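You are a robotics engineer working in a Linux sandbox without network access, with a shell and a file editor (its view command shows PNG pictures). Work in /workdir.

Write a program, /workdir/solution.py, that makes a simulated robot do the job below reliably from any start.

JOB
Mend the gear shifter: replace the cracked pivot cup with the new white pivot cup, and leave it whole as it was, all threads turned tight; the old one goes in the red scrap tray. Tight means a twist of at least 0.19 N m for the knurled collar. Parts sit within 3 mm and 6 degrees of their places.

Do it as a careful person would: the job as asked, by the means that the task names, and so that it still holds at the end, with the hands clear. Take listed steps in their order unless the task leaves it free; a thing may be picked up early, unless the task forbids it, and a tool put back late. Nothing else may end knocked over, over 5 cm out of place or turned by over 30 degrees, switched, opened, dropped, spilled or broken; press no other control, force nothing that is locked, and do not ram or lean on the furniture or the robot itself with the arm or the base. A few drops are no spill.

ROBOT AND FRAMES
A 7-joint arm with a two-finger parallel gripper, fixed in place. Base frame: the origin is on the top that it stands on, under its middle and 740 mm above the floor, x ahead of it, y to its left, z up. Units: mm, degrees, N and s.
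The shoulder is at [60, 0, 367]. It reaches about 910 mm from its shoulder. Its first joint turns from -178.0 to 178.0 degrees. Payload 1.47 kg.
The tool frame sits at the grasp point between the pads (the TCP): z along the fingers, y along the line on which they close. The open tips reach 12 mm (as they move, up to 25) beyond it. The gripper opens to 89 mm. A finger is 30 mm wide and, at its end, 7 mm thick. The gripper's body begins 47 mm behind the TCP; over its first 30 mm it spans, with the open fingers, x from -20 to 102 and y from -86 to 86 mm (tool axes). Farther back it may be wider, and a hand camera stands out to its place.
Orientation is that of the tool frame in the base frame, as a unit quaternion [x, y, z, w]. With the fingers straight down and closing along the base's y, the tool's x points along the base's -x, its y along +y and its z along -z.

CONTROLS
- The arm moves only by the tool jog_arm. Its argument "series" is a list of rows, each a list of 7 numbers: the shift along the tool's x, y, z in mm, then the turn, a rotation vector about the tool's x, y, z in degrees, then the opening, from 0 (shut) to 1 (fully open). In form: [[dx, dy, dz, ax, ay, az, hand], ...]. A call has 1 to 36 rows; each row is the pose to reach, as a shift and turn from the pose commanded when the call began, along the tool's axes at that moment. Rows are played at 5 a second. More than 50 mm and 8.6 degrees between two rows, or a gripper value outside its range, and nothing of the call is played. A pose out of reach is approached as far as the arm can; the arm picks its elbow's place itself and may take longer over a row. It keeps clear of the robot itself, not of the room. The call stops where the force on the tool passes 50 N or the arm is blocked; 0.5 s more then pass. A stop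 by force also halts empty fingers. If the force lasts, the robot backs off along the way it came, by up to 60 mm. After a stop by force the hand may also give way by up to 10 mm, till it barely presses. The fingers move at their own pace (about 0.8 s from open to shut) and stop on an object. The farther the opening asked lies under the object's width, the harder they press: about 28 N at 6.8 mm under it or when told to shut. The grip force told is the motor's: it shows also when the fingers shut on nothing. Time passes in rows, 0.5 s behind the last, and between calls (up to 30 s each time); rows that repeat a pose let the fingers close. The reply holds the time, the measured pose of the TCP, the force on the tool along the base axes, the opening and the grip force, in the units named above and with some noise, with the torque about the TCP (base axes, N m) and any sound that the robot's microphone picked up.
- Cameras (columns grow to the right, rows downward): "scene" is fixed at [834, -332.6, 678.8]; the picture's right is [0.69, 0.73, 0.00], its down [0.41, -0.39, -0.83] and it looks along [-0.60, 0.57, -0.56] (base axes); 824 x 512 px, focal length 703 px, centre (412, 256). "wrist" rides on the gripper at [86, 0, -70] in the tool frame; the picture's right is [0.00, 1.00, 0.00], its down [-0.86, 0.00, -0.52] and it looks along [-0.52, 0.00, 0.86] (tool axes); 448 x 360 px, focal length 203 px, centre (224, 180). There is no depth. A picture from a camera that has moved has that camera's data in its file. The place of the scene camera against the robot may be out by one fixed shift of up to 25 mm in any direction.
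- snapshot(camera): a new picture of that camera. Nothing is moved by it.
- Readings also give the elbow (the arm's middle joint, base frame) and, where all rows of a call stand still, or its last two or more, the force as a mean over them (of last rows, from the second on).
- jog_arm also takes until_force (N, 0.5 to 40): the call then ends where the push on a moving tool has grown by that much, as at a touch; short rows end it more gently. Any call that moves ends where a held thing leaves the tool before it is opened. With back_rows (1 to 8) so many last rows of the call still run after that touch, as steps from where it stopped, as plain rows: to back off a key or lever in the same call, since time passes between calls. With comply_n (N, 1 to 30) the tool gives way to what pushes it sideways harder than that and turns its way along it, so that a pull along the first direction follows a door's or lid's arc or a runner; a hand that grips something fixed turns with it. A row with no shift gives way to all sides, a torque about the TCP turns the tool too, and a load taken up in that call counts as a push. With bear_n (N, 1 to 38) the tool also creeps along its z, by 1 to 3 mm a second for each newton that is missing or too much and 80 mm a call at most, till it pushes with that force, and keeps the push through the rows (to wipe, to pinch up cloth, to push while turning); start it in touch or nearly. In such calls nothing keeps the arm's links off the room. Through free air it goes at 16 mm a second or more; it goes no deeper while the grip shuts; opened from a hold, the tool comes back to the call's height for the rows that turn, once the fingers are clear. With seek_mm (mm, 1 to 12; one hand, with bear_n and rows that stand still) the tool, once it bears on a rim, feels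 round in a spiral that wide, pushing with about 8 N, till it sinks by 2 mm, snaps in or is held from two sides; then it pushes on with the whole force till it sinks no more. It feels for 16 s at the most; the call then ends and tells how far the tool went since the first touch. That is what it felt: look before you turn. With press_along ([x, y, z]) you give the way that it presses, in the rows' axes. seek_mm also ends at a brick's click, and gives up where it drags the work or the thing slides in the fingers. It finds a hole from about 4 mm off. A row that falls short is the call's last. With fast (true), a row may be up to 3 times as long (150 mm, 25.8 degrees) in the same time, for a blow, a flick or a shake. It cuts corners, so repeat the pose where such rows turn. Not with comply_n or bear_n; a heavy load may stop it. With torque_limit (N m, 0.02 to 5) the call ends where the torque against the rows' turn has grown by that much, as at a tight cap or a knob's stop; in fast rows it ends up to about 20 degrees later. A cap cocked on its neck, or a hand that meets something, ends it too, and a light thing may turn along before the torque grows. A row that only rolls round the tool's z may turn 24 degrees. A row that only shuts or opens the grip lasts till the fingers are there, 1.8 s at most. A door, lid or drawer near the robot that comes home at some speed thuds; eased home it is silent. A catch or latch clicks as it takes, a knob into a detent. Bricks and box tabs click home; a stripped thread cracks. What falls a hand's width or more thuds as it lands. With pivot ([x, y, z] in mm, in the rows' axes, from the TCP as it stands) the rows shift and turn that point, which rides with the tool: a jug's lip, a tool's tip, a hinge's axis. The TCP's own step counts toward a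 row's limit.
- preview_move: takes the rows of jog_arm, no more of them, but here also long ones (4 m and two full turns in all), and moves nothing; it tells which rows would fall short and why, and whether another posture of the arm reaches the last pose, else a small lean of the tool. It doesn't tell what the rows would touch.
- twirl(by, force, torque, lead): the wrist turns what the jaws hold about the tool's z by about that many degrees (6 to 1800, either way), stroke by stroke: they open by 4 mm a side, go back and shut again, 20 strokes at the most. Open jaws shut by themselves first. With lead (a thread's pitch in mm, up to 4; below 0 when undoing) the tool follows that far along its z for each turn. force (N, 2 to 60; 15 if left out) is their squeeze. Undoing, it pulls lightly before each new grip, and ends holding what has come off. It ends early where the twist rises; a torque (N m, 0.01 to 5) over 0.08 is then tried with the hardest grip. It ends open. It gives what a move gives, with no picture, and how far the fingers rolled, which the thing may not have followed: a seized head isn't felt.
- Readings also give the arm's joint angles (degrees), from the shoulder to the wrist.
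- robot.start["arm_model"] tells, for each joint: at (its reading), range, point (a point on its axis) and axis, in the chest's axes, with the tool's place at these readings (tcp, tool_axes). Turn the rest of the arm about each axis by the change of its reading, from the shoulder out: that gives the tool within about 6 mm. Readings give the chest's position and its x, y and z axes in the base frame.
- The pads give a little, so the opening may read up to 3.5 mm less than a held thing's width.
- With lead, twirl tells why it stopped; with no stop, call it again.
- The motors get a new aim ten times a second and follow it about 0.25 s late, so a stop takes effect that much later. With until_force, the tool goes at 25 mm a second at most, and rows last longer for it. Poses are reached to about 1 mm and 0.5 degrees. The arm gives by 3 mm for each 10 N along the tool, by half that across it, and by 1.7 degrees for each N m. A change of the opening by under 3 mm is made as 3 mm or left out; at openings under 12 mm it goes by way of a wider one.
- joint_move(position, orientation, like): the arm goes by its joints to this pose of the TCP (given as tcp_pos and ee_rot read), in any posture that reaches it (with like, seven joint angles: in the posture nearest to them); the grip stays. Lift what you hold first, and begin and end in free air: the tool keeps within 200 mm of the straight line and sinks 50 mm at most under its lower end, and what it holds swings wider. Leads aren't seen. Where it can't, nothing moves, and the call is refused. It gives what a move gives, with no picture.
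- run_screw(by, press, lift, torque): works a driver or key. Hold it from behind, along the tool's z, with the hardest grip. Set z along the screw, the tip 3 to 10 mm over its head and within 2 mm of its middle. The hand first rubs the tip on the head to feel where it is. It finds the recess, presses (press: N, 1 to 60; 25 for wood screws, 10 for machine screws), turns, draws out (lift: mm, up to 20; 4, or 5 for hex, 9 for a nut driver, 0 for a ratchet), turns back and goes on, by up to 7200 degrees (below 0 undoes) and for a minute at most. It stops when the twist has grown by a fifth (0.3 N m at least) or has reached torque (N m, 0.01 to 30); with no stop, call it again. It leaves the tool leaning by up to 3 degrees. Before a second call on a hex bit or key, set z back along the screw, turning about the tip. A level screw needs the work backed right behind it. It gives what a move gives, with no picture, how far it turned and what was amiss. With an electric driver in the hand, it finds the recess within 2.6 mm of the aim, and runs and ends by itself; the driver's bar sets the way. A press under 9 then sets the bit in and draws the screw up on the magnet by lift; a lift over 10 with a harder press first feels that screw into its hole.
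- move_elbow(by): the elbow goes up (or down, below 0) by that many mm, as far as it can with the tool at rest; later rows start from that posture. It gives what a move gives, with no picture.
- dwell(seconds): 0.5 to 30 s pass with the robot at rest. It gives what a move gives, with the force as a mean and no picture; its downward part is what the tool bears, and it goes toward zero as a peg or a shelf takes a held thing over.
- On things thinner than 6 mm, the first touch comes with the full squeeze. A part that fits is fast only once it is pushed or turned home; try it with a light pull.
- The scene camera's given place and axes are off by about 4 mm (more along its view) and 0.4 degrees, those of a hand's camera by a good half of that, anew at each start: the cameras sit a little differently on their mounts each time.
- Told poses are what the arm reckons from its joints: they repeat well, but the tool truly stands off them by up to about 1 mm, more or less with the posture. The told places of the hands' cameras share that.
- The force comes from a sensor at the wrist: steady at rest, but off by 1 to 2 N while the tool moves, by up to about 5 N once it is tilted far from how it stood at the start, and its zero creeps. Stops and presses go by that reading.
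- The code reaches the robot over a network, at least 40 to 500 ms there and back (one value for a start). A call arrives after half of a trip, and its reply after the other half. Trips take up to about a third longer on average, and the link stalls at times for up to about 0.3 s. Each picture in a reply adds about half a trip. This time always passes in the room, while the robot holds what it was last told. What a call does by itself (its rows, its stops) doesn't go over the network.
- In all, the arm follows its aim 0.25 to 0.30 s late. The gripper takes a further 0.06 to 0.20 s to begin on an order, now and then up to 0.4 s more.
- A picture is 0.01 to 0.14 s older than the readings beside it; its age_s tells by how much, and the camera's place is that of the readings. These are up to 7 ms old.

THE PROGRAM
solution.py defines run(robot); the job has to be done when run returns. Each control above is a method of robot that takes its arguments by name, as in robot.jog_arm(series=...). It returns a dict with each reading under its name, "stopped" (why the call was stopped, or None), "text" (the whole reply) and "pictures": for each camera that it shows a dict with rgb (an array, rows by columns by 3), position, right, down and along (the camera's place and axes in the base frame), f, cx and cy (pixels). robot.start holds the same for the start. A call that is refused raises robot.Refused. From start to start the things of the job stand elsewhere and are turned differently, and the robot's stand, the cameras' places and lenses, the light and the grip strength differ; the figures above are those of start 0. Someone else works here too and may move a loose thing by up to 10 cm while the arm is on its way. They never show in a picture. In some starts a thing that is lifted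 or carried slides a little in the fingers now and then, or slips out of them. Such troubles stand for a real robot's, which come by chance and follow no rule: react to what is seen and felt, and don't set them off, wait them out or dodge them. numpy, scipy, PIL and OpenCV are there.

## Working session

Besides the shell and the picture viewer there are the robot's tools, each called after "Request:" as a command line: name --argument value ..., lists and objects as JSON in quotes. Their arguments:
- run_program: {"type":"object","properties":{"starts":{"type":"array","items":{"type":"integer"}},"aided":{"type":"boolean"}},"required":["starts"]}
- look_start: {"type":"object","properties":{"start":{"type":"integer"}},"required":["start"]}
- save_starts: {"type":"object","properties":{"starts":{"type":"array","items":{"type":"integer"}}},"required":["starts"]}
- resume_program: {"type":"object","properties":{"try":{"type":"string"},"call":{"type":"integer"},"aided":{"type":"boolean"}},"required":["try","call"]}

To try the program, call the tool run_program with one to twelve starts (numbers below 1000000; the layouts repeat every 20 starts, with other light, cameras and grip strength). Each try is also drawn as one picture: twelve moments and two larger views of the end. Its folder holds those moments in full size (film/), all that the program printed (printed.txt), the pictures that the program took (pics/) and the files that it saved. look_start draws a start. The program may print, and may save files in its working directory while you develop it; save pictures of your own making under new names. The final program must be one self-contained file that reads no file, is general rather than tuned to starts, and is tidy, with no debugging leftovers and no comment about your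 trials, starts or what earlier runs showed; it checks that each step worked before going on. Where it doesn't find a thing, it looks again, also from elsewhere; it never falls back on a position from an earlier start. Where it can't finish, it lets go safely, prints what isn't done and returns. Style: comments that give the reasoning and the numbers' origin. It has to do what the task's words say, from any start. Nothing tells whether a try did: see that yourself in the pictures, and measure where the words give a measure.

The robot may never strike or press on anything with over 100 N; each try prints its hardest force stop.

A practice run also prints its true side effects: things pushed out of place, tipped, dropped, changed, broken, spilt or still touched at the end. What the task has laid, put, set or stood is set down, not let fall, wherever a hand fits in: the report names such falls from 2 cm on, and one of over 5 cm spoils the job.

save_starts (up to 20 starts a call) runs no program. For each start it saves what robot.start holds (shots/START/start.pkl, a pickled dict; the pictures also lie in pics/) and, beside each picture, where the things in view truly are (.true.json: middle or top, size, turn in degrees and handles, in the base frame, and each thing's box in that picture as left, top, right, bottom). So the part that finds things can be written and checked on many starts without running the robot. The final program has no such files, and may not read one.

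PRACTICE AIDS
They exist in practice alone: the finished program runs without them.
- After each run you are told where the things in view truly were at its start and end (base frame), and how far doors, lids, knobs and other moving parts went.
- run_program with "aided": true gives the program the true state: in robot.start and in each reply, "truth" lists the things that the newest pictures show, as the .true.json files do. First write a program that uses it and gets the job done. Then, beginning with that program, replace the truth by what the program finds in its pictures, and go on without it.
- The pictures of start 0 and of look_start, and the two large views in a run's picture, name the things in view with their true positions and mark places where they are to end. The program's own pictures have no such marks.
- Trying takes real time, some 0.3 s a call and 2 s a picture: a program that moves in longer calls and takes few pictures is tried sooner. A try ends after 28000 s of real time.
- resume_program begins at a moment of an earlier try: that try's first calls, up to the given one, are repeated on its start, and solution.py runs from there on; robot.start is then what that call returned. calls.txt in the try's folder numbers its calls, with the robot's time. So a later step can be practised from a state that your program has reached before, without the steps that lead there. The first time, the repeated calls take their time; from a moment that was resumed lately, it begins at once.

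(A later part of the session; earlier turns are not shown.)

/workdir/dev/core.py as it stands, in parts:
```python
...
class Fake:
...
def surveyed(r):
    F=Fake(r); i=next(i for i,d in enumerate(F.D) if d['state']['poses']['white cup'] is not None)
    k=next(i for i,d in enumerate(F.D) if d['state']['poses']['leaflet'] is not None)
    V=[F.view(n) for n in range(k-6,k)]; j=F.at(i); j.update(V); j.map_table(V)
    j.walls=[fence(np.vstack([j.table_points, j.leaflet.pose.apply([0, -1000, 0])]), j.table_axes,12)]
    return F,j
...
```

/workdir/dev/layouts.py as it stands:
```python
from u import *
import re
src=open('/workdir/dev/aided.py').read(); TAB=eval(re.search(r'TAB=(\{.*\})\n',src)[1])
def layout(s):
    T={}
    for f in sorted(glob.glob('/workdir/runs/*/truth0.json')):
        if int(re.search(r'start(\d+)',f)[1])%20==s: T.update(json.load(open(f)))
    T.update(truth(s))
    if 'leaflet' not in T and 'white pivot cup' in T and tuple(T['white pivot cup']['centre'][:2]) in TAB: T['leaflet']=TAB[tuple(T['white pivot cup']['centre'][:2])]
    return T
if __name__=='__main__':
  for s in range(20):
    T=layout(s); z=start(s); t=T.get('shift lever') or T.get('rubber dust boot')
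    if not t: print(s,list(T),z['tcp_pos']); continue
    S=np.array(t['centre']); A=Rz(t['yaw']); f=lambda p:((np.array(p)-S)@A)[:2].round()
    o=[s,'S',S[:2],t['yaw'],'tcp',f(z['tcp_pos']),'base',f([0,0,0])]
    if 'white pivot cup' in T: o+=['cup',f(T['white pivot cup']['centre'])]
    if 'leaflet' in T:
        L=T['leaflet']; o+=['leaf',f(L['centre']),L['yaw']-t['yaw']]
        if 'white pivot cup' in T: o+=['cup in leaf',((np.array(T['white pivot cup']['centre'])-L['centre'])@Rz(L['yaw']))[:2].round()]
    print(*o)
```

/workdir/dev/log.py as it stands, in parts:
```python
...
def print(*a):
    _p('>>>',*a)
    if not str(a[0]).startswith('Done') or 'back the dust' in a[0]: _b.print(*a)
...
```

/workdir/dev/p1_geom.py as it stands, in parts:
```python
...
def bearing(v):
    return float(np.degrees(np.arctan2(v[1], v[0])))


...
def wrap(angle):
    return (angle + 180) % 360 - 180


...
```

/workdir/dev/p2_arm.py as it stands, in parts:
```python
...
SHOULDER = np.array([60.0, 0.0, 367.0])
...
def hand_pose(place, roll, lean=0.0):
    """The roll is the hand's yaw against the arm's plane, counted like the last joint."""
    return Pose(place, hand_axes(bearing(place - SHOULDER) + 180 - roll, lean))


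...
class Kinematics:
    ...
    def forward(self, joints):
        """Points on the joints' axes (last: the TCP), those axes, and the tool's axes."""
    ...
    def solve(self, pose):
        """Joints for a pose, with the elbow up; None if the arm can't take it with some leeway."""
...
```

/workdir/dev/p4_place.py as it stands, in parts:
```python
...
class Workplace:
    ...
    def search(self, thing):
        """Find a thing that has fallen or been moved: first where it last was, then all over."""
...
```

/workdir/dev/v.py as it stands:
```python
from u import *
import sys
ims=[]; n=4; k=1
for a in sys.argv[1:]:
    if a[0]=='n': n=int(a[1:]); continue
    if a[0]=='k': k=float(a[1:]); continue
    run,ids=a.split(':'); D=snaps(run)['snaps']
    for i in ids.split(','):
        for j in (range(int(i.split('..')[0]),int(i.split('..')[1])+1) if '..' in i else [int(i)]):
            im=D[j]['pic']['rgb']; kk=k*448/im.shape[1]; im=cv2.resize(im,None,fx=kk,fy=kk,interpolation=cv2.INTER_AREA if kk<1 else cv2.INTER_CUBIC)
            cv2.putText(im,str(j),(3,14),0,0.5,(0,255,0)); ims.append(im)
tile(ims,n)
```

```bash
cd /workdir/runs; sed -n '/Done: lift out/,$p' 017_start156/log.txt | cut -c1-200 | sed -n '14,42p'; echo; grep -n -A22 "INJECT\|> park" 017_start145/log.txt | sed -n '/lever/,$p' | cut -c1-200 | head -5; sed -n '/Done: unscrew/,/Done: lift out/p' 017_start145/log.txt | cut -c1-200 | head -70
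```

```text
#134 jog_a  t 257.8 [-10.4, -380.8, 111.2] yaw 80 lean -0 0 F [-0.08, -0.15, 0.31] Tz 0.0 w 30.0 27.4 q [-97, 11, -3, 146, 1, 23, -1]
#135 jog_a {'until_force': 15} t 260.8 [-10.7, -380.8, 171.2] yaw 80 lean -0 0 F [0.0, -0.1, -0.2] Tz 0.0 w 30.0 27.5 q [-96, 1, -4, 146, 0, 34, 0]
   PLAN ([274.7, -86.4, 49.0], 'roll -30', [0.0, 0.0, 0.0]) tight 23 4.5s
   PLAN [238, 0] tight 0 0.1s
#136 jog_a  t 271.4 [162.9, -198.2, 211.0] yaw 135 lean 1 -1 F [-0.1, -0.2, -0.3] Tz 0.0 w 30.0 28.1 q [-82, -46, 23, 172, 21, 54, -33] the upper arm leant on something, up to 122 N hardest press of b
#137 dwell {'seconds': 1.0} t 273.0 [162.9, -198.2, 210.7] yaw 135 lean 1 -1 F [-0.15, -0.11, -0.24] Tz 0.0 w 30.0 27.3 q [-82, -46, 23, 172, 21, 54, -33] the upper arm leant on something, up to 5 N h
>>> Attempt 1 failed: the arm fell short (stopped in row 18: the arm was blocked (upper arm on something outside); the commanded pose is now the measured one).
  > regroup
#138 jog_a {'until_force': 15} t 274.2 [161.8, -195.5, 213.3] yaw 135 lean 1 -1 F [-0.1, 0.1, 0.1] Tz 0.0 w 30.0 27.8 q [-82, -46, 22, 172, 20, 56, -33] the upper arm leant on something, up to 78 N ha
#139 dwell {'seconds': 1.0} t 275.8 [161.8, -195.5, 213.3] yaw 135 lean 1 -1 F [-0.05, -0.01, -0.08] Tz 0.0 w 30.0 27.9 q [-82, -46, 22, 172, 20, 56, -33] the upper arm leant on something, up to 19 N 
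>>> Attempt 2 failed: the arm fell short (stopped in row 3: the arm was blocked (upper arm on something outside); the commanded pose is now the measured one).
  > regroup
#140 jog_a {'until_force': 15} t 277.8 [161.3, -205.1, 217.8] yaw 135 lean 2 -2 F [-0.2, -0.1, -0.1] Tz 0.0 w 30.0 27.6 q [-83, -43, 21, 169, 19, 56, -34] the upper arm leant on something, up to 84 N 
#141 dwell {'seconds': 1.0} t 279.4 [161.4, -205.0, 217.7] yaw 135 lean 2 -2 F [-0.05, -0.06, -0.04] Tz 0.0 w 30.0 28.0 q [-83, -43, 21, 169, 19, 56, -34] hardest press of base, trunk or arm so far: 1
>>> Attempt 3 failed: the arm fell short (stopped in row 4: the arm was blocked (upper arm on something outside); the commanded pose is now the measured one).
  > regroup
#142 jog_a {'until_force': 15} t 282.1 [160.9, -203.3, 260.8] yaw 135 lean 3 -3 F [-0.1, 0.0, -0.3] Tz 0.0 w 30.0 28.1 q [-84, -47, 18, 164, 16, 66, -33] the upper arm leant on something, up to 82 N h
#143 dwell {'seconds': 1.0} t 283.7 [160.9, -203.5, 260.7] yaw 135 lean 3 -3 F [-0.19, -0.12, -0.06] Tz 0.0 w 30.0 28.4 q [-84, -47, 18, 164, 16, 66, -33] the upper arm leant on something, up to 10 N 
>>> Attempt 4 failed: the arm fell short (stopped in row 11: the arm was blocked (upper arm on something outside); the commanded pose is now the measured one).
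  > regroup
#144 jog_a {'until_force': 15} t 285.4 [159.3, -201.8, 275.5] yaw 134 lean 4 -4 F [-0.1, 0.1, 0.1] Tz 0.0 w 30.0 27.9 q [-84, -47, 16, 161, 15, 70, -33] the upper arm leant on something, up to 79 N ha
#145 dwell {'seconds': 1.0} t 287.0 [159.3, -202.1, 275.8] yaw 134 lean 4 -3 F [-0.09, -0.19, -0.02] Tz 0.0 w 30.0 28.5 q [-84, -47, 16, 161, 15, 70, -33] the upper arm leant on something, up to 10 N 
>>> Attempt 5 failed: the arm fell short (stopped in row 6: the arm was blocked (upper arm on something outside); the commanded pose is now the measured one).
>>> Not done: put the cracked cup in the scrap tray; put in the white cup; put back the lever with its seat ring; screw the collar on tight; put back the dust boot.
#146 jog_a {'until_force': 4} t 294.8 [159.1, -202.0, 168.0] yaw 134 lean 4 -4 F [-0.2, -0.2, 0.1] Tz 0.0 w 30.0 27.8 q [-83, -31, 21, 172, 20, 43, -34] the upper arm leant on something, up to 7 N har
#147 jog_a {'until_force': 4} t 302.7 [159.5, -202.1, 60.3] yaw 134 lean 4 -4 F [-0.1, 0.1, 0.3] Tz 0.0 w 30.0 28.3 q [-84, 6, 18, 172, 4, 6, -24] hardest press of base, trunk or arm so far: 121 N sto
#148 jog_a {'until_force': 4} t 304.6 [159.5, -203.3, 46.1] yaw 134 lean 4 -3 F [0.0, -0.3, 0.1] Tz 0.0 w 30.0 28.1 q [-78, 12, 12, 171, 0, 2, -22] hardest press of base, trunk or arm so far: 121 N st
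#149 jog_a  t 306.1 [159.5, -202.3, 46.2] yaw 134 lean 4 -3 F [-0.15, -0.22, 0.11] Tz 0.0 w 50.1 0.2 q [-78, 12, 12, 172, 0, 2, -22] hardest press of base, trunk or arm so far: 121 N stops so far: 5
#150 jog_a  t 311.6 [159.3, -212.1, 269.9] yaw 135 lean 4 -4 F [-0.2, -0.1, 0.1] Tz 0.0 w 50.1 0.1 q [-87, -44, 18, 160, 16, 68, -35] the upper arm leant on something, up to 65 N hardest press of base

157-  > pick lever
158-#108 jog_a  t 222.6 [289.6, 308.8, 107.3] yaw -127 lean -0 0 F [-0.29, -0.27, 0.27] Tz 0.0 w 33.2 0.1 q [53, 12, 0, 147, -1, 22, 1]
159-   PLAN ([470.0, 210.1, 142.5], 'roll 0', [0.0, 0.0, 0.0]) tight 0 0.1s
160-   PLAN [252, 0] tight 0 0.1s
161-#109 jog_a  t 226.5 [470.7, 209.7, 252.1] yaw -153 lean 0 0 F [-0.3, -0.2, -0.2] Tz 0.0 w 33.2 0.2 q [38, 4, -10, 126, 1, 51, -1]
>>> Done: unscrew the collar.
  > pick lever
#108 jog_a  t 222.6 [289.6, 308.8, 107.3] yaw -127 lean -0 0 F [-0.29, -0.27, 0.27] Tz 0.0 w 33.2 0.1 q [53, 12, 0, 147, -1, 22, 1]
   PLAN ([470.0, 210.1, 142.5], 'roll 0', [0.0, 0.0, 0.0]) tight 0 0.1s
   PLAN [252, 0] tight 0 0.1s
#109 jog_a  t 226.5 [470.7, 209.7, 252.1] yaw -153 lean 0 0 F [-0.3, -0.2, -0.2] Tz 0.0 w 33.2 0.2 q [38, 4, -10, 126, 1, 51, -1]
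#110 joint  t 227.7 [470.3, 210.0, 252.3] yaw -153 lean -0 0 F [-0.5, -0.4, 0.0] Tz 0.0 w 33.2 0.1 q [38, 4, -10, 126, 1, 51, -1]
#111 jog_a  t 228.8 [470.2, 210.0, 217.4] yaw -153 lean -0 0 F [-0.2, -0.2, 0.3] Tz 0.0 w 33.2 0.0 q [37, 7, -10, 128, 2, 45, -1]
#112 snap 17 wrist
      T blue seat ring [470.0, 210.0, 101.0] 180.0 0 [95.0, 107.0]
      T cracked pivot cup [470.0, 210.0, 81.0] 180.0 0 [66.0, 95.0]
   FIT lever 1 views [470.0, 210.1, 36.9] tilt 0.0 yaw 0 q 0.69
#113 jog_a  t 230.2 [470.1, 209.8, 217.4] yaw -153 lean -0 0 F [-0.15, -0.34, 0.36] Tz 0.0 w 33.2 0.1 q [37, 7, -10, 128, 2, 45, -1]
#114 jog_a {'until_force': 4} t 233.9 [469.7, 209.9, 142.5] yaw -153 lean 0 0 F [-0.4, 0.0, -0.1] Tz -0.01 w 33.2 0.0 q [36, 16, -9, 131, 4, 33, -3]
#115 jog_a  t 234.9 [469.8, 210.1, 142.9] yaw -153 lean -0 0 F [-0.38, -0.1, 0.0] Tz -0.01 w 33.2 0.1 q [36, 16, -9, 131, 4, 33, -3]
#116 jog_a  t 236.4 [469.8, 210.0, 142.9] yaw -153 lean -0 0 F [-0.29, -0.17, 0.06] Tz 0.0 w 12.0 27.8 q [36, 16, -9, 131, 4, 33, -3]
#117 jog_a {'until_force': 15} t 240.6 [469.6, 210.1, 225.4] yaw -153 lean -0 0 F [-0.4, -0.5, -1.5] Tz 0.0 w 12.0 28.2 q [36, 6, -9, 128, 1, 46, -1]
  > park
   PLAN ([199.9, 190.6, 109.0], 'roll 0', [0.0, 0.0, 0.0]) tight 6 0.4s
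   PLAN ([199.9, 190.6, 109.0], 'roll 0', [0.0, 0.0, 0.0]) tight 6 0.4s
   PLAN [260, 0] tight 0 0.1s
#118 jog_a  t 245.2 [199.4, 190.2, 190.0] yaw -126 lean -0 -0 F [-0.2, -0.2, -1.1] Tz 0.0 w 12.0 27.9 q [53, -36, 2, 173, 1, 43, -1]
#119 joint  t 246.2 [199.9, 190.2, 190.1] yaw -126 lean -0 -0 F [-0.1, -0.7, -1.6] Tz 0.0 w 12.0 27.2 q [53, -36, 2, 173, 1, 43, -1]
#120 snap 18 wrist
      T shift lever [200.0, 190.0, 149.0] -154.0 0 [84.0, 213.0]
      T blue seat ring [200.0, 190.0, 148.0] -154.0 0 [141.0, 154.0]
   FIT lever holder 1 views [200.0, 190.1, 0.0] tilt 0.0 yaw -0 q 0.77
  > lower
#121 jog_a  t 247.5 [199.9, 190.2, 190.1] yaw -126 lean -0 -0 F [0.0, -0.6, -1.4] Tz 0.0 w 12.0 27.9 q [53, -36, 2, 173, 1, 43, -1]
#122 jog_a {'until_force': 4} t 255.1 [200.0, 190.4, 109.5] yaw -126 lean -0 -0 F [-0.1, 0.3, 0.2] Tz 0.0 w 12.0 28.2 q [52, -12, 2, 176, 1, 16, -1] stopped in row 35: the force on the tool changed by
  > let_go lever
#123 jog_a  t 256.7 [200.0, 190.3, 109.4] yaw -126 lean -0 -0 F [-0.09, -0.21, 0.07] Tz -0.01 w 33.2 0.1 q [52, -12, 2, 176, 1, 16, -1]
#124 jog_a  t 258.8 [199.8, 190.3, 183.8] yaw -126 lean -0 -0 F [-0.2, -0.4, 0.2] Tz -0.01 w 33.2 0.0 q [52, -35, 2, 174, 2, 41, -1]
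#125 snap 19 wrist
      T shift lever [200.0, 189.0, 68.0] -154.0 0 [4.0, 133.0]
      T blue seat ring [200.0, 189.0, 67.0] -154.0 1 [61.0, 73.0]
   FIT lever 1 views [199.6, 189.1, 4.0] tilt 0.0 yaw 27 q 0.60
>>> Done: lift out the lever with its seat ring.
```

```bash
cd /workdir/runs; for f in 0*/log.txt; do grep -m1 -H "leant on\|hardest press" $f | sed 's/ F \[.*\] Tz.* q / q /' | cut -c1-260; done; echo; sed -n '/Done: put in the white/,/Done: put back the lever/p' 017_start145/log.txt | sed 's/ Tz [^ ]*//; s/ q \[[^]]*\]//' | cut -c1-230 | sed -n '12,75p'
```

```text
014_start105/log.txt:#331 jog_a  t 621.1 [459.0, 66.5, 215.8] yaw -176 lean -0 53 q [75, -38, -76, 162, -144, 35, 117] the forearm leant on something, up to 80 N hardest press of base, trunk or arm so far: 80 N stops so far: 2, the hardest at 50 N stopped in r
017_start128/log.txt:#136 jog_a  t 296.7 [156.1, -204.5, 208.8] yaw 133 lean 1 -0 q [-88, -46, 28, 172, 25, 54, -36] the upper arm leant on something, up to 107 N hardest press of base, trunk or arm so far: 106 N stops so far: 1 stopped in row 16: the arm was 
017_start144/log.txt:#136 jog_a  t 302.0 [155.2, -219.2, 208.8] yaw 132 lean 0 -0 q [-91, -42, 28, 170, 24, 52, -37] the upper arm leant on something, up to 66 N hardest press of base, trunk or arm so far: 64 N stops so far: 1 stopped in row 17: the arm was bl
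017_start146/log.txt:#136 jog_a  t 295.0 [164.0, -213.0, 212.6] yaw 135 lean -0 -0 q [-83, -42, 22, 170, 19, 51, -34] the upper arm leant on something, up to 53 N hardest press of base, trunk or arm so far: 47 N stops so far: 1 stopped in row 17: the arm was b
017_start156/log.txt:#136 jog_a  t 271.4 [162.9, -198.2, 211.0] yaw 135 lean 1 -1 q [-82, -46, 23, 172, 21, 54, -33] the upper arm leant on something, up to 122 N hardest press of base, trunk or arm so far: 121 N stops so far: 1 stopped in row 18: the arm was 

#170 jog_a {'until_force': 4} t 350.0 [199.7, 189.6, 109.0] yaw -127 lean 0 -0 F [-0.4, -0.2, 0.5] w 33.2 0.0
#171 snap 27 wrist
   FIT lever 1 views [199.4, 188.9, 4.0] tilt 0.0 yaw 27 q 0.64
#172 jog_a  t 351.3 [199.3, 188.7, 109.1] yaw -127 lean 0 0 F [-0.3, -0.2, 0.5] w 33.2 0.1
#173 jog_a  t 352.9 [199.3, 188.7, 109.1] yaw -127 lean 0 0 F [-0.08, -0.19, 0.53] w 12.0 28.0
#174 jog_a {'until_force': 15} t 356.2 [198.9, 188.9, 170.1] yaw -127 lean 0 0 F [-0.4, -0.4, -1.5] w 11.5 28.0
   PLAN ([470.0, 210.1, 142.5], 'roll 0', [0.0, 0.0, 0.0]) tight 0 0.0s
   PLAN [260, 0] tight 0 0.1s
#175 jog_a  t 360.4 [469.9, 210.4, 229.8] yaw -153 lean -0 -0 F [0.0, 0.0, -1.3] w 11.5 28.3
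#176 joint  t 361.6 [469.2, 210.1, 229.6] yaw -153 lean -0 0 F [-0.6, -0.1, -1.4] w 11.5 28.2
#177 jog_a  t 362.6 [469.8, 210.3, 225.2] yaw -153 lean -0 0 F [-0.4, -0.5, -1.2] w 11.5 27.5
  > lower
#178 jog_a  t 363.5 [469.7, 210.2, 225.3] yaw -153 lean -0 0 F [-0.32, -0.42, -1.09] w 11.5 27.8
#179 jog_a {'until_force': 4} t 369.2 [470.0, 209.9, 168.9] yaw -153 lean -0 0 F [-0.4, -0.3, 0.3] w 11.5 27.8 stopped in row 25: the force on the tool changed by as much as was asked; the commanded pose now lies on the r
#180 jog_a {'bear_n': 8, 'seek_mm': 6} t 386.5 [467.5, 207.8, 167.7] yaw -150 lean 0 1 F [-1.75, -0.86, 6.38] w 12.0 28.2 the tool went since the first touch: [-2.7, -2.3, -1.3]
#181 jog_a {'until_force': 4} t 387.8 [467.7, 208.2, 167.7] yaw -150 lean 0 1 F [0.0, -0.4, 0.8] w 12.0 28.3 stopped in row 3: the force on the tool changed by as much as was asked; the commanded pose now lies on the ro
>>> Attempt 1 failed: the lever caught on its way down.
  > regroup
#182 jog_a {'until_force': 15} t 391.1 [467.1, 207.8, 227.4] yaw -150 lean 0 1 F [-0.5, -0.1, -1.5] w 12.0 27.5
  > park
   PLAN ([200.0, 190.1, 109.0], 'roll 0', [0.0, 0.0, 0.0]) tight 6 0.4s
   PLAN ([200.0, 190.1, 109.0], 'roll 0', [0.0, 0.0, 0.0]) tight 6 0.4s
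   PLAN [263, 0] tight 0 0.1s
#183 jog_a  t 395.7 [199.7, 189.4, 189.7] yaw -126 lean -0 0 F [-0.2, 0.1, -1.2] w 12.0 28.1
#184 joint  t 396.8 [200.4, 189.8, 189.9] yaw -126 lean 0 0 F [-0.3, -0.3, -1.2] w 12.0 27.7
#185 snap 28 wrist
      T white pivot cup [470.0, 210.0, 81.0] 117.0 0 [66.0, 95.0]
      T shift lever [201.0, 191.0, 124.0] -156.0 0 [60.0, 188.0]
      T blue seat ring [201.0, 191.0, 123.0] -156.0 1 [116.0, 129.0]
   FIT lever holder 1 views [199.9, 190.4, 0.0] tilt 0.0 yaw -0 q 0.75
  > lower
#186 jog_a  t 398.1 [199.4, 190.5, 190.5] yaw -126 lean -0 0 F [-0.2, -0.6, -1.2] w 12.0 27.5
#187 jog_a {'until_force': 4} t 403.7 [200.1, 191.0, 134.1] yaw -126 lean -0 0 F [-0.3, -0.5, 0.8] w 12.0 28.1 stopped in row 25: the force on the tool changed by as much as was asked; the commanded pose now lies on the r
#188 jog_a {'bear_n': 8, 'seek_mm': 6} t 421.2 [205.4, 189.7, 131.9] yaw -127 lean 1 -0 F [-0.66, -1.17, 6.53] w 12.0 27.7 the tool went since the first touch: [5.1, -1.2, -2.3]
#189 jog_a {'until_force': 4} t 422.4 [204.7, 189.1, 132.1] yaw -127 lean 1 -0 F [-0.5, 0.6, -1.4] w 12.0 27.9 stopped in row 2: the force on the tool changed by as much as was asked; the commanded pose now lies on the ro
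>>> Attempt 2 failed: the lever caught on its way down.
  > regroup
#190 jog_a {'until_force': 15} t 425.6 [204.4, 189.2, 191.4] yaw -127 lean 1 -0 F [-0.6, -0.1, -1.3] w 12.0 28.6
  > park
   PLAN ([199.9, 190.4, 109.0], 'roll 0', [0.0, 0.0, 0.0]) tight 6 0.4s
   PLAN ([199.9, 190.4, 109.0], 'roll 0', [0.0, 0.0, 0.0]) tight 6 0.4s
   PLAN [192, 0] tight 0 0.0s
#191 jog_a  t 427.8 [198.7, 189.3, 189.3] yaw -126 lean -0 -0 F [-0.2, -0.3, -1.2] w 12.0 28.0
#192 joint  t 428.8 [199.5, 190.5, 190.0] yaw -126 lean -0 -0 F [-0.3, -0.2, -1.2] w 12.0 28.4
#193 snap 29 wrist
      T shift lever [199.0, 191.0, 126.0] -158.0 2 [62.0, 191.0]
      T blue seat ring [199.0, 191.0, 125.0] -157.0 2 [119.0, 132.0]
      T lever holder [201.0, 190.0, 20.0] -179.0 0 [0.0, 40.0]
   FIT lever holder 1 views [201.3, 190.0, 0.0] tilt 0.0 yaw 0 q 0.76
  > lower
#194 jog_a  t 430.1 [201.2, 189.3, 189.6] yaw -126 lean -0 -0 F [-0.3, -0.1, -1.2] w 12.0 28.3
#195 jog_a {'until_force': 4} t 435.9 [201.5, 189.8, 131.9] yaw -126 lean -0 -0 F [-0.5, 0.0, 0.4] w 12.0 28.4 stopped in row 25: the force on the tool changed by as much as was asked; the commanded pose now lies on the r
#196 jog_a {'bear_n': 8, 'seek_mm': 6} t 453.0 [205.2, 188.2, 129.2] yaw -126 lean 0 0 F [-1.18, -0.52, 6.7] w 12.0 28.2 the tool went since the first touch: [3.2, -2.2, -2.6]
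#197 jog_a {'until_force': 4} t 454.2 [204.9, 187.8, 129.2] yaw -126 lean 0 0 F [-1.2, 1.1, 0.5] w 12.0 27.7 stopped in row 2: the force on the tool changed by as much as was asked; the commanded pose now lies on the ro
  > let_go lever
#198 jog_a  t 455.7 [205.5, 186.2, 129.0] yaw -126 lean 0 0 F [-0.53, 0.04, 0.52] w 33.2 0.1
#199 jog_a  t 457.5 [205.0, 186.8, 189.9] yaw -126 lean -0 0 F [-0.3, -0.2, 0.3] w 33.2 0.1
#200 snap 30 wrist
      T shift lever [201.0, 189.0, 68.0] -157.0 0 [4.0, 133.0]
      T blue seat ring [201.0, 189.0, 67.0] -156.0 1 [61.0, 73.0]
   FIT lever 1 views [200.9, 190.0, 4.0] tilt 0.0 yaw 27 q 0.65
  > pick lever
#201 jog_a  t 459.0 [204.9, 186.4, 189.5] yaw -126 lean 0 0 F [-0.46, -0.35, 0.0] w 33.2 0.1
   PLAN ([200.9, 190.0, 109.0], 'roll 0', [0.0, 0.0, 0.0]) tight 6 0.3s
```

```bash
cd /workdir/dev; cat > t9.py <<'E'
from core import *
import re
seen=set()
for f in sorted(glob.glob('/workdir/runs/01[2357]*/log.txt'))[::-1]:
    r=f.split('/')[-2]; s=int(r.split('start')[1])%20
    if s in seen: continue
    seen.add(s); F,j=surveyed(r); K=j.kinematics; A=j.table_axes
    P=j.table_points@A; lo,hi=P.min(0),P.max(0); S=SHOULDER@A; D=j.stand.points@A
    Q=[(np.array(eval(m[1]),float),l.split()[0]) for l in open(f) for m in [re.search(r' q (\[.*?\])',l)] if m]
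    E=np.array([K.forward(q)[0][2] for q,_ in Q])@A; o=[]
    front=j.leaflet.pose.axes@[0,-1,0]
    for ax,e,sg in ((0,lo,-1),(0,hi,1),(1,lo,-1),(1,hi,1)):
        n=A[:,ax]*sg; d=(e[ax]-S[ax])*sg; rel=wrap(bearing(n)-bearing(front)); i=np.argmax(E[:,ax]*sg)
        if d<420: o.append('%s(n %4.0f) edge %3.0f deck %3.0f elbow %3.0f %5s'%({0:'front',1:'right',2:'back ',-2:'back ',-1:'left '}[round(rel/90)],bearing(n),d,((D[:,ax]-S[ax])*sg).max(),(E[i,ax]-S[ax])*sg,Q[i][1]))
    print('%2d'%s,' | '.join(sorted(o)))
E
python3 t9.py | sort -k2
```

```text
15 back (n  -45) edge 342 deck 156 elbow  58    #3 | front(n  135) edge 347 deck 297 elbow 112  #271 | right(n -135) edge 151 deck 238 elbow 195  #161
 5 back (n  -90) edge 291 deck 146 elbow 185  #225 | front(n   90) edge 404 deck 230 elbow 189    #1 | right(n  180) edge 175 deck 190 elbow 169  #215
 7 back (n  -90) edge 386 deck 147 elbow  85  #330 | front(n   90) edge 307 deck 230 elbow 274  #381 | right(n  180) edge 177 deck 191 elbow 153  #278
17 back (n -135) edge 332 deck 237 elbow 126    #1 | front(n   45) edge 362 deck 216 elbow 192  #163 | right(n  135) edge 157 deck 297 elbow 107  #161
 1 front(n  -89) edge 110 deck 147 elbow 148   #31 | left (n -179) edge 165 deck 192 elbow 180   #23
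 0 front(n  -89) edge 110 deck 147 elbow 151    #1 | left (n -179) edge 165 deck 191 elbow 137   #23
18 front(n  -90) edge 109 deck 146 elbow 102    #3 | left (n -180) edge 275 deck 190 elbow 137   #23
19 front(n  -90) edge 109 deck 146 elbow 119    #3 | left (n -180) edge 276 deck 191 elbow 196    #7
 9 front(n  -90) edge 152 deck 146 elbow 172   #34 | left (n  180) edge 165 deck 190 elbow 190  #273
13 front(n  -90) edge 155 deck 146 elbow 195    #1 | left (n -180) edge 273 deck 190 elbow 144   #23
 2 front(n  -90) edge 155 deck 146 elbow 197    #1 | left (n -180) edge 263 deck 190 elbow 148    #5
12 front(n  -90) edge 203 deck 147 elbow 153    #1 | left (n  180) edge 314 deck 191 elbow 192  #272
16 front(n  180) edge 263 deck 190 elbow  84  #152 | left (n   90) edge 105 deck 230 elbow 213  #142
11 front(n -135) edge 147 deck 238 elbow 193   #30 | left (n  135) edge 212 deck 297 elbow 212  #259
14 front(n -135) edge 147 deck 238 elbow 193   #30 | left (n  135) edge 361 deck 297 elbow 212  #275
10 front(n -135) edge 148 deck 237 elbow 192   #30 | left (n  135) edge 148 deck 297 elbow 211  #285
 3 front(n -135) edge 149 deck 238 elbow 193   #31 | left (n  135) edge 162 deck 297 elbow 213  #257
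 4 front(n -180) edge 262 deck 190 elbow 168  #163 | left (n   90) edge 105 deck 230 elbow 214  #138
 6 front(n -180) edge 262 deck 190 elbow 255  #297 | left (n   90) edge 221 deck 230 elbow 213  #140
 8 front(n -180) edge 268 deck 191 elbow 135    #9 | left (n   90) edge 203 deck 231 elbow 218  #144
```

```bash
cd /workdir/dev; cat > t9.py <<'E'
from core import *
F=Fake('017_start156'); K=F.job.kinematics
for r in (230,250,280,310,340,380):
    print(r,[(z,int(60-K.forward(K.solve(hand_pose(np.array([60+r,0,z]),0)))[0][2][0])) for z in (100,150,200,260,330,400,480)])
for q in ([-82,-46,23,172,21,54,-33],[-88,-46,28,172,25,54,-36],[-91,-42,28,170,24,52,-37],[-83,-42,22,170,19,51,-34],[-84,-47,16,161,15,70,-33],[-87,-44,18,160,16,68,-35]):
    P,A,_=K.forward(np.array(q,float)); print(P[2].round(),P[3].round(),A[3])
E
python3 t9.py; cd ../runs; grep -n "Attempt\|> straighten\|> search\|< inspect\|Done" 017_start147/log.txt | cut -c1-150; python3 ../dev/drops.py 017 | grep -B1 "#"
```

```text
230 [(100, 47), (150, 134), (200, 189), (260, 219), (330, 229), (400, 226), (480, 212)]
250 [(100, 29), (150, 108), (200, 163), (260, 197), (330, 212), (400, 211), (480, 198)]
280 [(100, 5), (150, 75), (200, 127), (260, 164), (330, 184), (400, 186), (480, 176)]
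310 [(100, -16), (150, 45), (200, 93), (260, 132), (330, 155), (400, 160), (480, 152)]
340 [(100, -36), (150, 17), (200, 62), (260, 101), (330, 125), (400, 133), (480, 126)]
380 [(100, -62), (150, -15), (200, 24), (260, 61), (330, 86), (400, 96), (480, 90)]
[ 31. 209. 570.] [ 56. 178. 605.] [ 0.87  0.4  -0.28]
[ 53. 211. 570.] [ 78. 179. 604.] [ 0.87  0.36 -0.34]
[ 64. 196. 585.] [ 88. 161. 616.] [ 0.89  0.33 -0.31]
[ 36. 195. 585.] [ 60. 161. 617.] [ 0.89  0.39 -0.25]
[ 38. 213. 567.] [ 56. 180. 604.] [ 0.94  0.29 -0.2 ]
[ 49. 203. 578.] [ 67. 168. 612.] [ 0.94  0.27 -0.21]
54:>>> Done: find the shifter, the white cup and the tray.
83:>>> Done: take off the dust boot.
156:>>> Done: unscrew the collar.
195:  > search lever
218:  < inspect True [430.0, -70.9, 0.0] tilt 0.0 yaw -25
220:>>> Done: lift out the lever with its seat ring.
247:>>> Attempt 1 failed: the arm fell short (out of reach).
303:  > search cracked cup
341:  < inspect True [572.1, -71.0, 0.0] tilt 0.0 yaw 9
375:>>> Done: put the cracked cup in the scrap tray.
399:  > search white cup
440:  < inspect True [192.4, -227.0, 15.1] tilt 90.0 yaw 140
444:>>> Attempt 1 failed: the hand has no room there.
473:>>> Attempt 2 failed: the hand has no room there.
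554:  > search white cup
557:  > straighten
584:  < inspect True [654.4, 122.9, 15.1] tilt 90.0 yaw 101
614:  > search white cup
649:  < inspect True [650.3, 132.4, 0.0] tilt 0.0 yaw -1
682:>>> Done: put in the white cup.
714:>>> Done: put back the lever with its seat ring.
778:>>> Done: screw the collar on tight.
810:>>> Done: put back the dust boot.
017_start145
   #212 s32 lever REAL | T  [201.0, 189.0, 68.0] -160.0 0 [4.0, 133.0] | True [201.3, 189.2, 3.8] tilt 0.0 yaw 16 | insp 1 | ok
017_start146
   #269 s36 dust boot REAL | T  [-37.0, -511.0, 20.0] -111.0 122 [-22.0, 63.0] | True [-51.3, -501.1, 31.1] tilt 123.0 yaw -33 | insp 2 | ok
--
017_start155
   #210 s34 collar REAL | T  [59.0, 350.0, 18.0] -17.0 0 [0.0, 36.0] | True [58.6, 350.5, 0.0] tilt 0.0 yaw -2 | insp 2 | ok
```

```bash
cd /workdir/runs; sed -n '238,252p;376,446p' 017_start147/log.txt | sed 's/ Tz [^ ]*//; s/ t [0-9.]* / /' | cut -c1-250
```

```text
#151 joint  [742.4, -141.8, 129.3] yaw 108 lean 0 -0 F [-0.4, -0.2, -0.1] w 30.0 27.8 q [-11, 61, -1, 57, 1, 62, 60]
#152 jog_a  [764.4, -146.6, 128.4] yaw 108 lean 0 -0 F [-0.8, -0.6, -0.3] w 30.0 28.2 q [-12, 71, -1, 38, 1, 71, 60]
#153 snap 25 wrist
      T cracked pivot cup [764.0, -146.0, 98.0] 93.0 0 [83.0, 112.0]
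   FIT scrap tray 1 views [791.3, -162.9, 0.0] tilt 0.0 yaw -0 q 0.79
  > lower
#154 jog_a  [769.3, -147.0, 129.1] yaw 108 lean 0 0 F [-0.2, -0.9, 0.2] w 30.0 27.7 q [-12, 76, -1, 28, 1, 75, 60]
#155 jog_a {'until_force': 4} [766.8, -146.7, 60.1] yaw 108 lean -0 -0 F [-0.5, -0.7, -0.1] w 30.0 27.6 q [-12, 86, -1, 21, 1, 73, 60] out of reach, approached as far as the arm can: row 29 (row 29: the arm is stretched; short by 4.0 mm and 0.0 
#156 dwell {'seconds': 1.0} [766.9, -146.7, 60.3] yaw 108 lean 0 -0 F [-0.62, -0.6, -0.13] w 30.0 27.4 q [-12, 86, -1, 21, 1, 73, 60]
>>> Attempt 1 failed: the arm fell short (out of reach).
  > regroup
#157 jog_a {'until_force': 15} [766.8, -146.3, 120.2] yaw 108 lean 0 -0 F [-0.7, -0.5, -0.2] w 30.0 28.1 q [-12, 74, -1, 34, 1, 72, 60]
  > park
   PLAN ([571.2, -70.6, 45.0], 'roll 0', [0.0, 0.0, 0.0]) tight 0 0.1s
   PLAN [198, 0] tight 0 0.1s
  > pick white cup
#236 jog_a  [788.4, -148.8, 105.4] yaw 107 lean 0 33 F [0.91, -0.5, 0.09] w 51.2 0.1 q [-2, 66, -4, 57, -37, 50, 92]
   PLAN ([214.6, -258.0, 43.1], 'roll 119', [-0.0, -25.0, 0.0]) tight 1 3.1s
   PLAN [288, 0] tight 0 0.4s
#237 jog_a  [214.4, -257.3, 287.6] yaw 2 lean 0 -25 F [0.1, -0.2, 0.0] w 51.2 0.1 q [-51, -42, -23, 162, 11, 50, 101]
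#238 joint_move REFUSED it found no way there; nothing moved
#239 jog_a  [214.4, -258.5, 103.2] yaw 2 lean -0 -25 F [-0.2, -0.7, 0.2] w 51.2 0.0 q [4, 6, -68, 161, 79, 29, 39]
#240 snap 48 wrist
   FIT white cup 1 views [227.4, -255.2, 0.0] tilt 0.0 yaw 0 q 0.72
#241 jog_a  [218.8, -255.4, 103.3] yaw 2 lean 0 -25 F [0.0, -0.3, 0.3] w 51.2 0.1 q [5, 5, -68, 161, 81, 28, 39]
#242 jog_a {'until_force': 4} [218.8, -255.4, 43.0] yaw 2 lean 0 -25 F [-0.1, -0.6, 0.1] w 51.2 0.0 q [-8, 30, -52, 156, 104, 45, 23]
#243 snap 49 wrist
      T white pivot cup [181.0, -218.0, 15.0] 156.0 0 [0.0, 29.0]
   FIT white cup 1 views [226.0, -254.3, 0.0] tilt 0.0 yaw 0 q 0.00
#244 jog_a  [219.3, -255.4, 103.0] yaw 2 lean 0 -25 F [-0.1, -0.2, 0.1] w 51.2 0.0 q [4, 5, -67, 161, 81, 28, 39]
#245 jog_a  [219.3, -255.8, 103.1] yaw 2 lean 0 -25 F [-0.05, -0.24, 0.27] w 51.2 0.0 q [4, 5, -67, 161, 81, 28, 39]
   PLAN ([219.0, -255.7, 43.1], 'roll 119', [0.0, -25.0, -0.0]) tight 3 3.3s
   PLAN [138, 0] tight 1 0.0s
#246 jog_a  [219.0, -255.9, 138.4] yaw 3 lean 0 -25 F [-0.1, -0.4, 0.2] w 51.2 0.1 q [-14, -15, -55, 167, 41, 18, 69]
#247 joint  [219.2, -255.7, 138.1] yaw 3 lean 0 -25 F [-0.2, -0.6, 0.4] w 51.2 0.0 q [-62, -8, -3, 165, 61, 26, 55]
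#248 jog_a  [219.1, -255.6, 103.2] yaw 3 lean 0 -25 F [0.0, -0.3, 0.0] w 51.2 0.0 q [-60, 2, -3, 162, 76, 24, 40]
#249 snap 50 wrist
   FIT white cup 1 views [208.1, -271.6, 0.0] tilt 0.0 yaw 0 q 0.00
  > search white cup
  > inspect white cup
   PLAN ([227.4, -255.2, 174.5], 'roll 135', [0.0, 0.0, 0.0]) tight 7 0.3s
   PLAN [280, 0] tight 0 0.2s
#250 jog_a  [227.1, -255.4, 278.9] yaw -12 lean -0 -0 F [-0.4, -0.6, 0.3] w 51.2 0.0 q [-82, -32, 24, 152, 15, 59, 123]
#251 joint  [227.6, -255.4, 279.7] yaw -12 lean -0 -0 F [-0.3, -0.1, 0.2] w 51.2 0.1 q [-57, -30, 0, 153, 0, 57, 135]
#252 jog_a  [227.4, -255.0, 174.5] yaw -12 lean -0 -0 F [-0.2, -0.3, 0.3] w 51.2 0.1 q [-57, -15, 0, 161, 0, 34, 135]
#253 snap 51 wrist
#254 dwell {'seconds': 3} [227.1, -254.7, 174.3] yaw -12 lean -0 -0 F [-0.35, -0.09, 0.54] w 51.2 0.2 q [-57, -15, 0, 162, 0, 33, 135]
#255 snap 52 wrist
#256 dwell {'seconds': 3} [227.1, -254.7, 174.3] yaw -12 lean -0 -0 F [-0.41, -0.05, 0.54] w 51.2 0.0 q [-57, -15, 0, 162, 0, 33, 135]
#257 snap 53 wrist
#258 dwell {'seconds': 3} [227.1, -254.7, 174.3] yaw -12 lean -0 -0 F [-0.43, -0.04, 0.55] w 51.2 0.1 q [-57, -15, 0, 162, 0, 33, 135]
#259 snap 54 wrist
#260 dwell {'seconds': 3} [227.1, -254.7, 174.3] yaw -12 lean -0 -0 F [-0.46, -0.05, 0.59] w 51.2 0.0 q [-57, -15, 0, 162, 0, 33, 135]
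#261 snap 55 wrist
#262 dwell {'seconds': 3} [227.1, -254.7, 174.3] yaw -12 lean -0 -0 F [-0.46, -0.06, 0.57] w 51.2 0.0 q [-57, -15, 0, 162, 0, 33, 135]
#263 snap 56 wrist
#264 dwell {'seconds': 3} [227.1, -254.7, 174.3] yaw -12 lean -0 -0 F [-0.47, -0.12, 0.57] w 51.2 0.1 q [-57, -15, 0, 162, 0, 33, 135]
#265 snap 57 wrist
#266 dwell {'seconds': 3} [227.1, -254.7, 174.3] yaw -12 lean -0 -0 F [-0.49, -0.13, 0.54] w 51.2 0.1 q [-57, -15, 0, 162, 0, 33, 135]
#267 snap 58 wrist
#268 dwell {'seconds': 3} [227.1, -254.7, 174.3] yaw -12 lean -0 -0 F [-0.47, -0.13, 0.54] w 51.2 0.1 q [-57, -15, 0, 162, 0, 33, 135]
#269 snap 59 wrist
#270 dwell {'seconds': 3} [227.1, -254.7, 174.3] yaw -12 lean -0 -0 F [-0.48, -0.13, 0.56] w 51.2 0.0 q [-57, -15, 0, 162, 0, 33, 135]
#271 snap 60 wrist
#272 dwell {'seconds': 3} [227.1, -254.7, 174.3] yaw -12 lean -0 -0 F [-0.48, -0.15, 0.61] w 51.2 0.0 q [-57, -15, 0, 162, 0, 33, 135]
#273 snap 61 wrist
   PLAN ([227.4, -255.2, 254.5], 'roll 0', [0.0, 0.0, 0.0]) tight 0 0.2s
   PLAN [290, 0] tight 2 0.3s
#274 jog_a  [227.4, -255.0, 289.4] yaw 123 lean -0 0 F [-0.2, 0.0, 0.0] w 51.2 0.1 q [-31, -34, -24, 151, -15, 61, 13]
#275 joint  [227.2, -255.0, 289.4] yaw 123 lean -0 0 F [-0.6, -0.8, 0.4] w 51.2 0.1 q [-56, -31, -1, 152, -1, 59, 1]
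#276 jog_a  [227.5, -254.6, 254.1] yaw 123 lean 0 0 F [-0.7, -0.5, 0.8] w 51.2 0.1 q [-55, -28, -2, 156, -1, 52, 1]
#277 snap 62 wrist
   PLAN ([293.9, -155.3, 124.5], 'roll -100', [0.0, 0.0, 0.0]) tight 1 0.2s
   PLAN [254, 0] tight 0 0.1s
#278 jog_a  [293.7, -154.9, 254.0] yaw -113 lean -0 -0 F [-0.6, -0.5, 0.5] w 51.2 0.1 q [-21, -34, -13, 160, -9, 54, -93]
#279 joint  [294.1, -155.3, 254.5] yaw -114 lean 0 -0 F [-0.8, -0.4, 0.2] w 51.2 0.1 q [-33, -34, 0, 160, 0, 54, -100]
#280 jog_a  [293.6, -155.1, 124.3] yaw -114 lean 0 -0 F [-1.0, -0.4, 0.4] w 51.2 0.1 q [-32, -8, -2, 167, -1, 21, -99]
#281 snap 63 wrist
   FIT white cup 3 views [192.3, -227.1, 16.7] tilt 90.0 yaw 141 q 0.54
  < inspect True [192.4, -227.0, 15.1] tilt 90.0 yaw 140
  < search None [192.4, -227.0, 15.1] tilt 90.0 yaw 140
#282 jog_a  [293.6, -155.2, 124.7] yaw -114 lean 0 -0 F [-0.68, -0.89, 0.12] w 51.2 0.0 q [-32, -8, -2, 167, -1, 21, -99]
   PLAN none
>>> Attempt 1 failed: the hand has no room there.
  > regroup
#283 jog_a  [293.6, -155.2, 124.7] yaw -114 lean 0 -0 F [-0.67, -0.86, 0.14] w 71.2 0.0 q [-32, -8, -2, 167, -1, 21, -99]
```

```bash
cd /workdir/dev; sed -n '444,500p' ../runs/017_start147/log.txt | grep -v "^#" | cut -c1-150; python3 v.py n3 k0.9 017_start147:48,49,50,51,52,63
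```

```text
>>> Attempt 1 failed: the hand has no room there.
  > regroup
  > review
   PLAN [480, 0] tight 0 0.1s
   FIT scrap tray 6 views [787.0, -162.5, 0.0] tilt 0.0 yaw -0 q 0.78
   FIT lever holder 6 views [199.8, 91.5, 0.0] tilt 0.0 yaw 89 q 0.76
   FIT dust boot 6 views [670.5, 8.4, 0.0] tilt 0.0 yaw -14 q 0.85
   FIT collar 6 views [431.1, -73.5, 0.0] tilt 0.0 yaw -26 q 0.46
   FIT lever 6 views [429.1, -69.9, 0.0] tilt 0.0 yaw -25 q 0.55
   FIT cracked cup 6 views [791.0, -163.6, 4.0] tilt 0.0 yaw -11 q 0.56
   FIT white cup 6 views [185.9, -229.6, 15.1] tilt 90.0 yaw 140 q 0.59
  > pick white cup
   PLAN none
>>> Attempt 2 failed: the hand has no room there.
  > regroup
  > review
   PLAN [480, 0] tight 0 0.0s
   FIT scrap tray 6 views [787.1, -162.4, 0.0] tilt 0.0 yaw 0 q 0.79
   FIT lever holder 6 views [200.0, 91.5, 0.0] tilt 0.0 yaw 90 q 0.78
   FIT dust boot 6 views [670.8, 8.2, 0.0] tilt 0.0 yaw -14 q 0.89
   FIT collar 6 views [430.6, -72.9, 0.0] tilt 0.0 yaw -26 q 0.47
   FIT lever 6 views [428.7, -70.1, 0.0] tilt 0.0 yaw -25 q 0.54
   FIT cracked cup 6 views [793.5, -165.5, 0.0] tilt 0.0 yaw -11 q 0.61
   FIT white cup 6 views [184.1, -206.3, 15.1] tilt 90.0 yaw -119 q 0.60
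  > pick white cup
```

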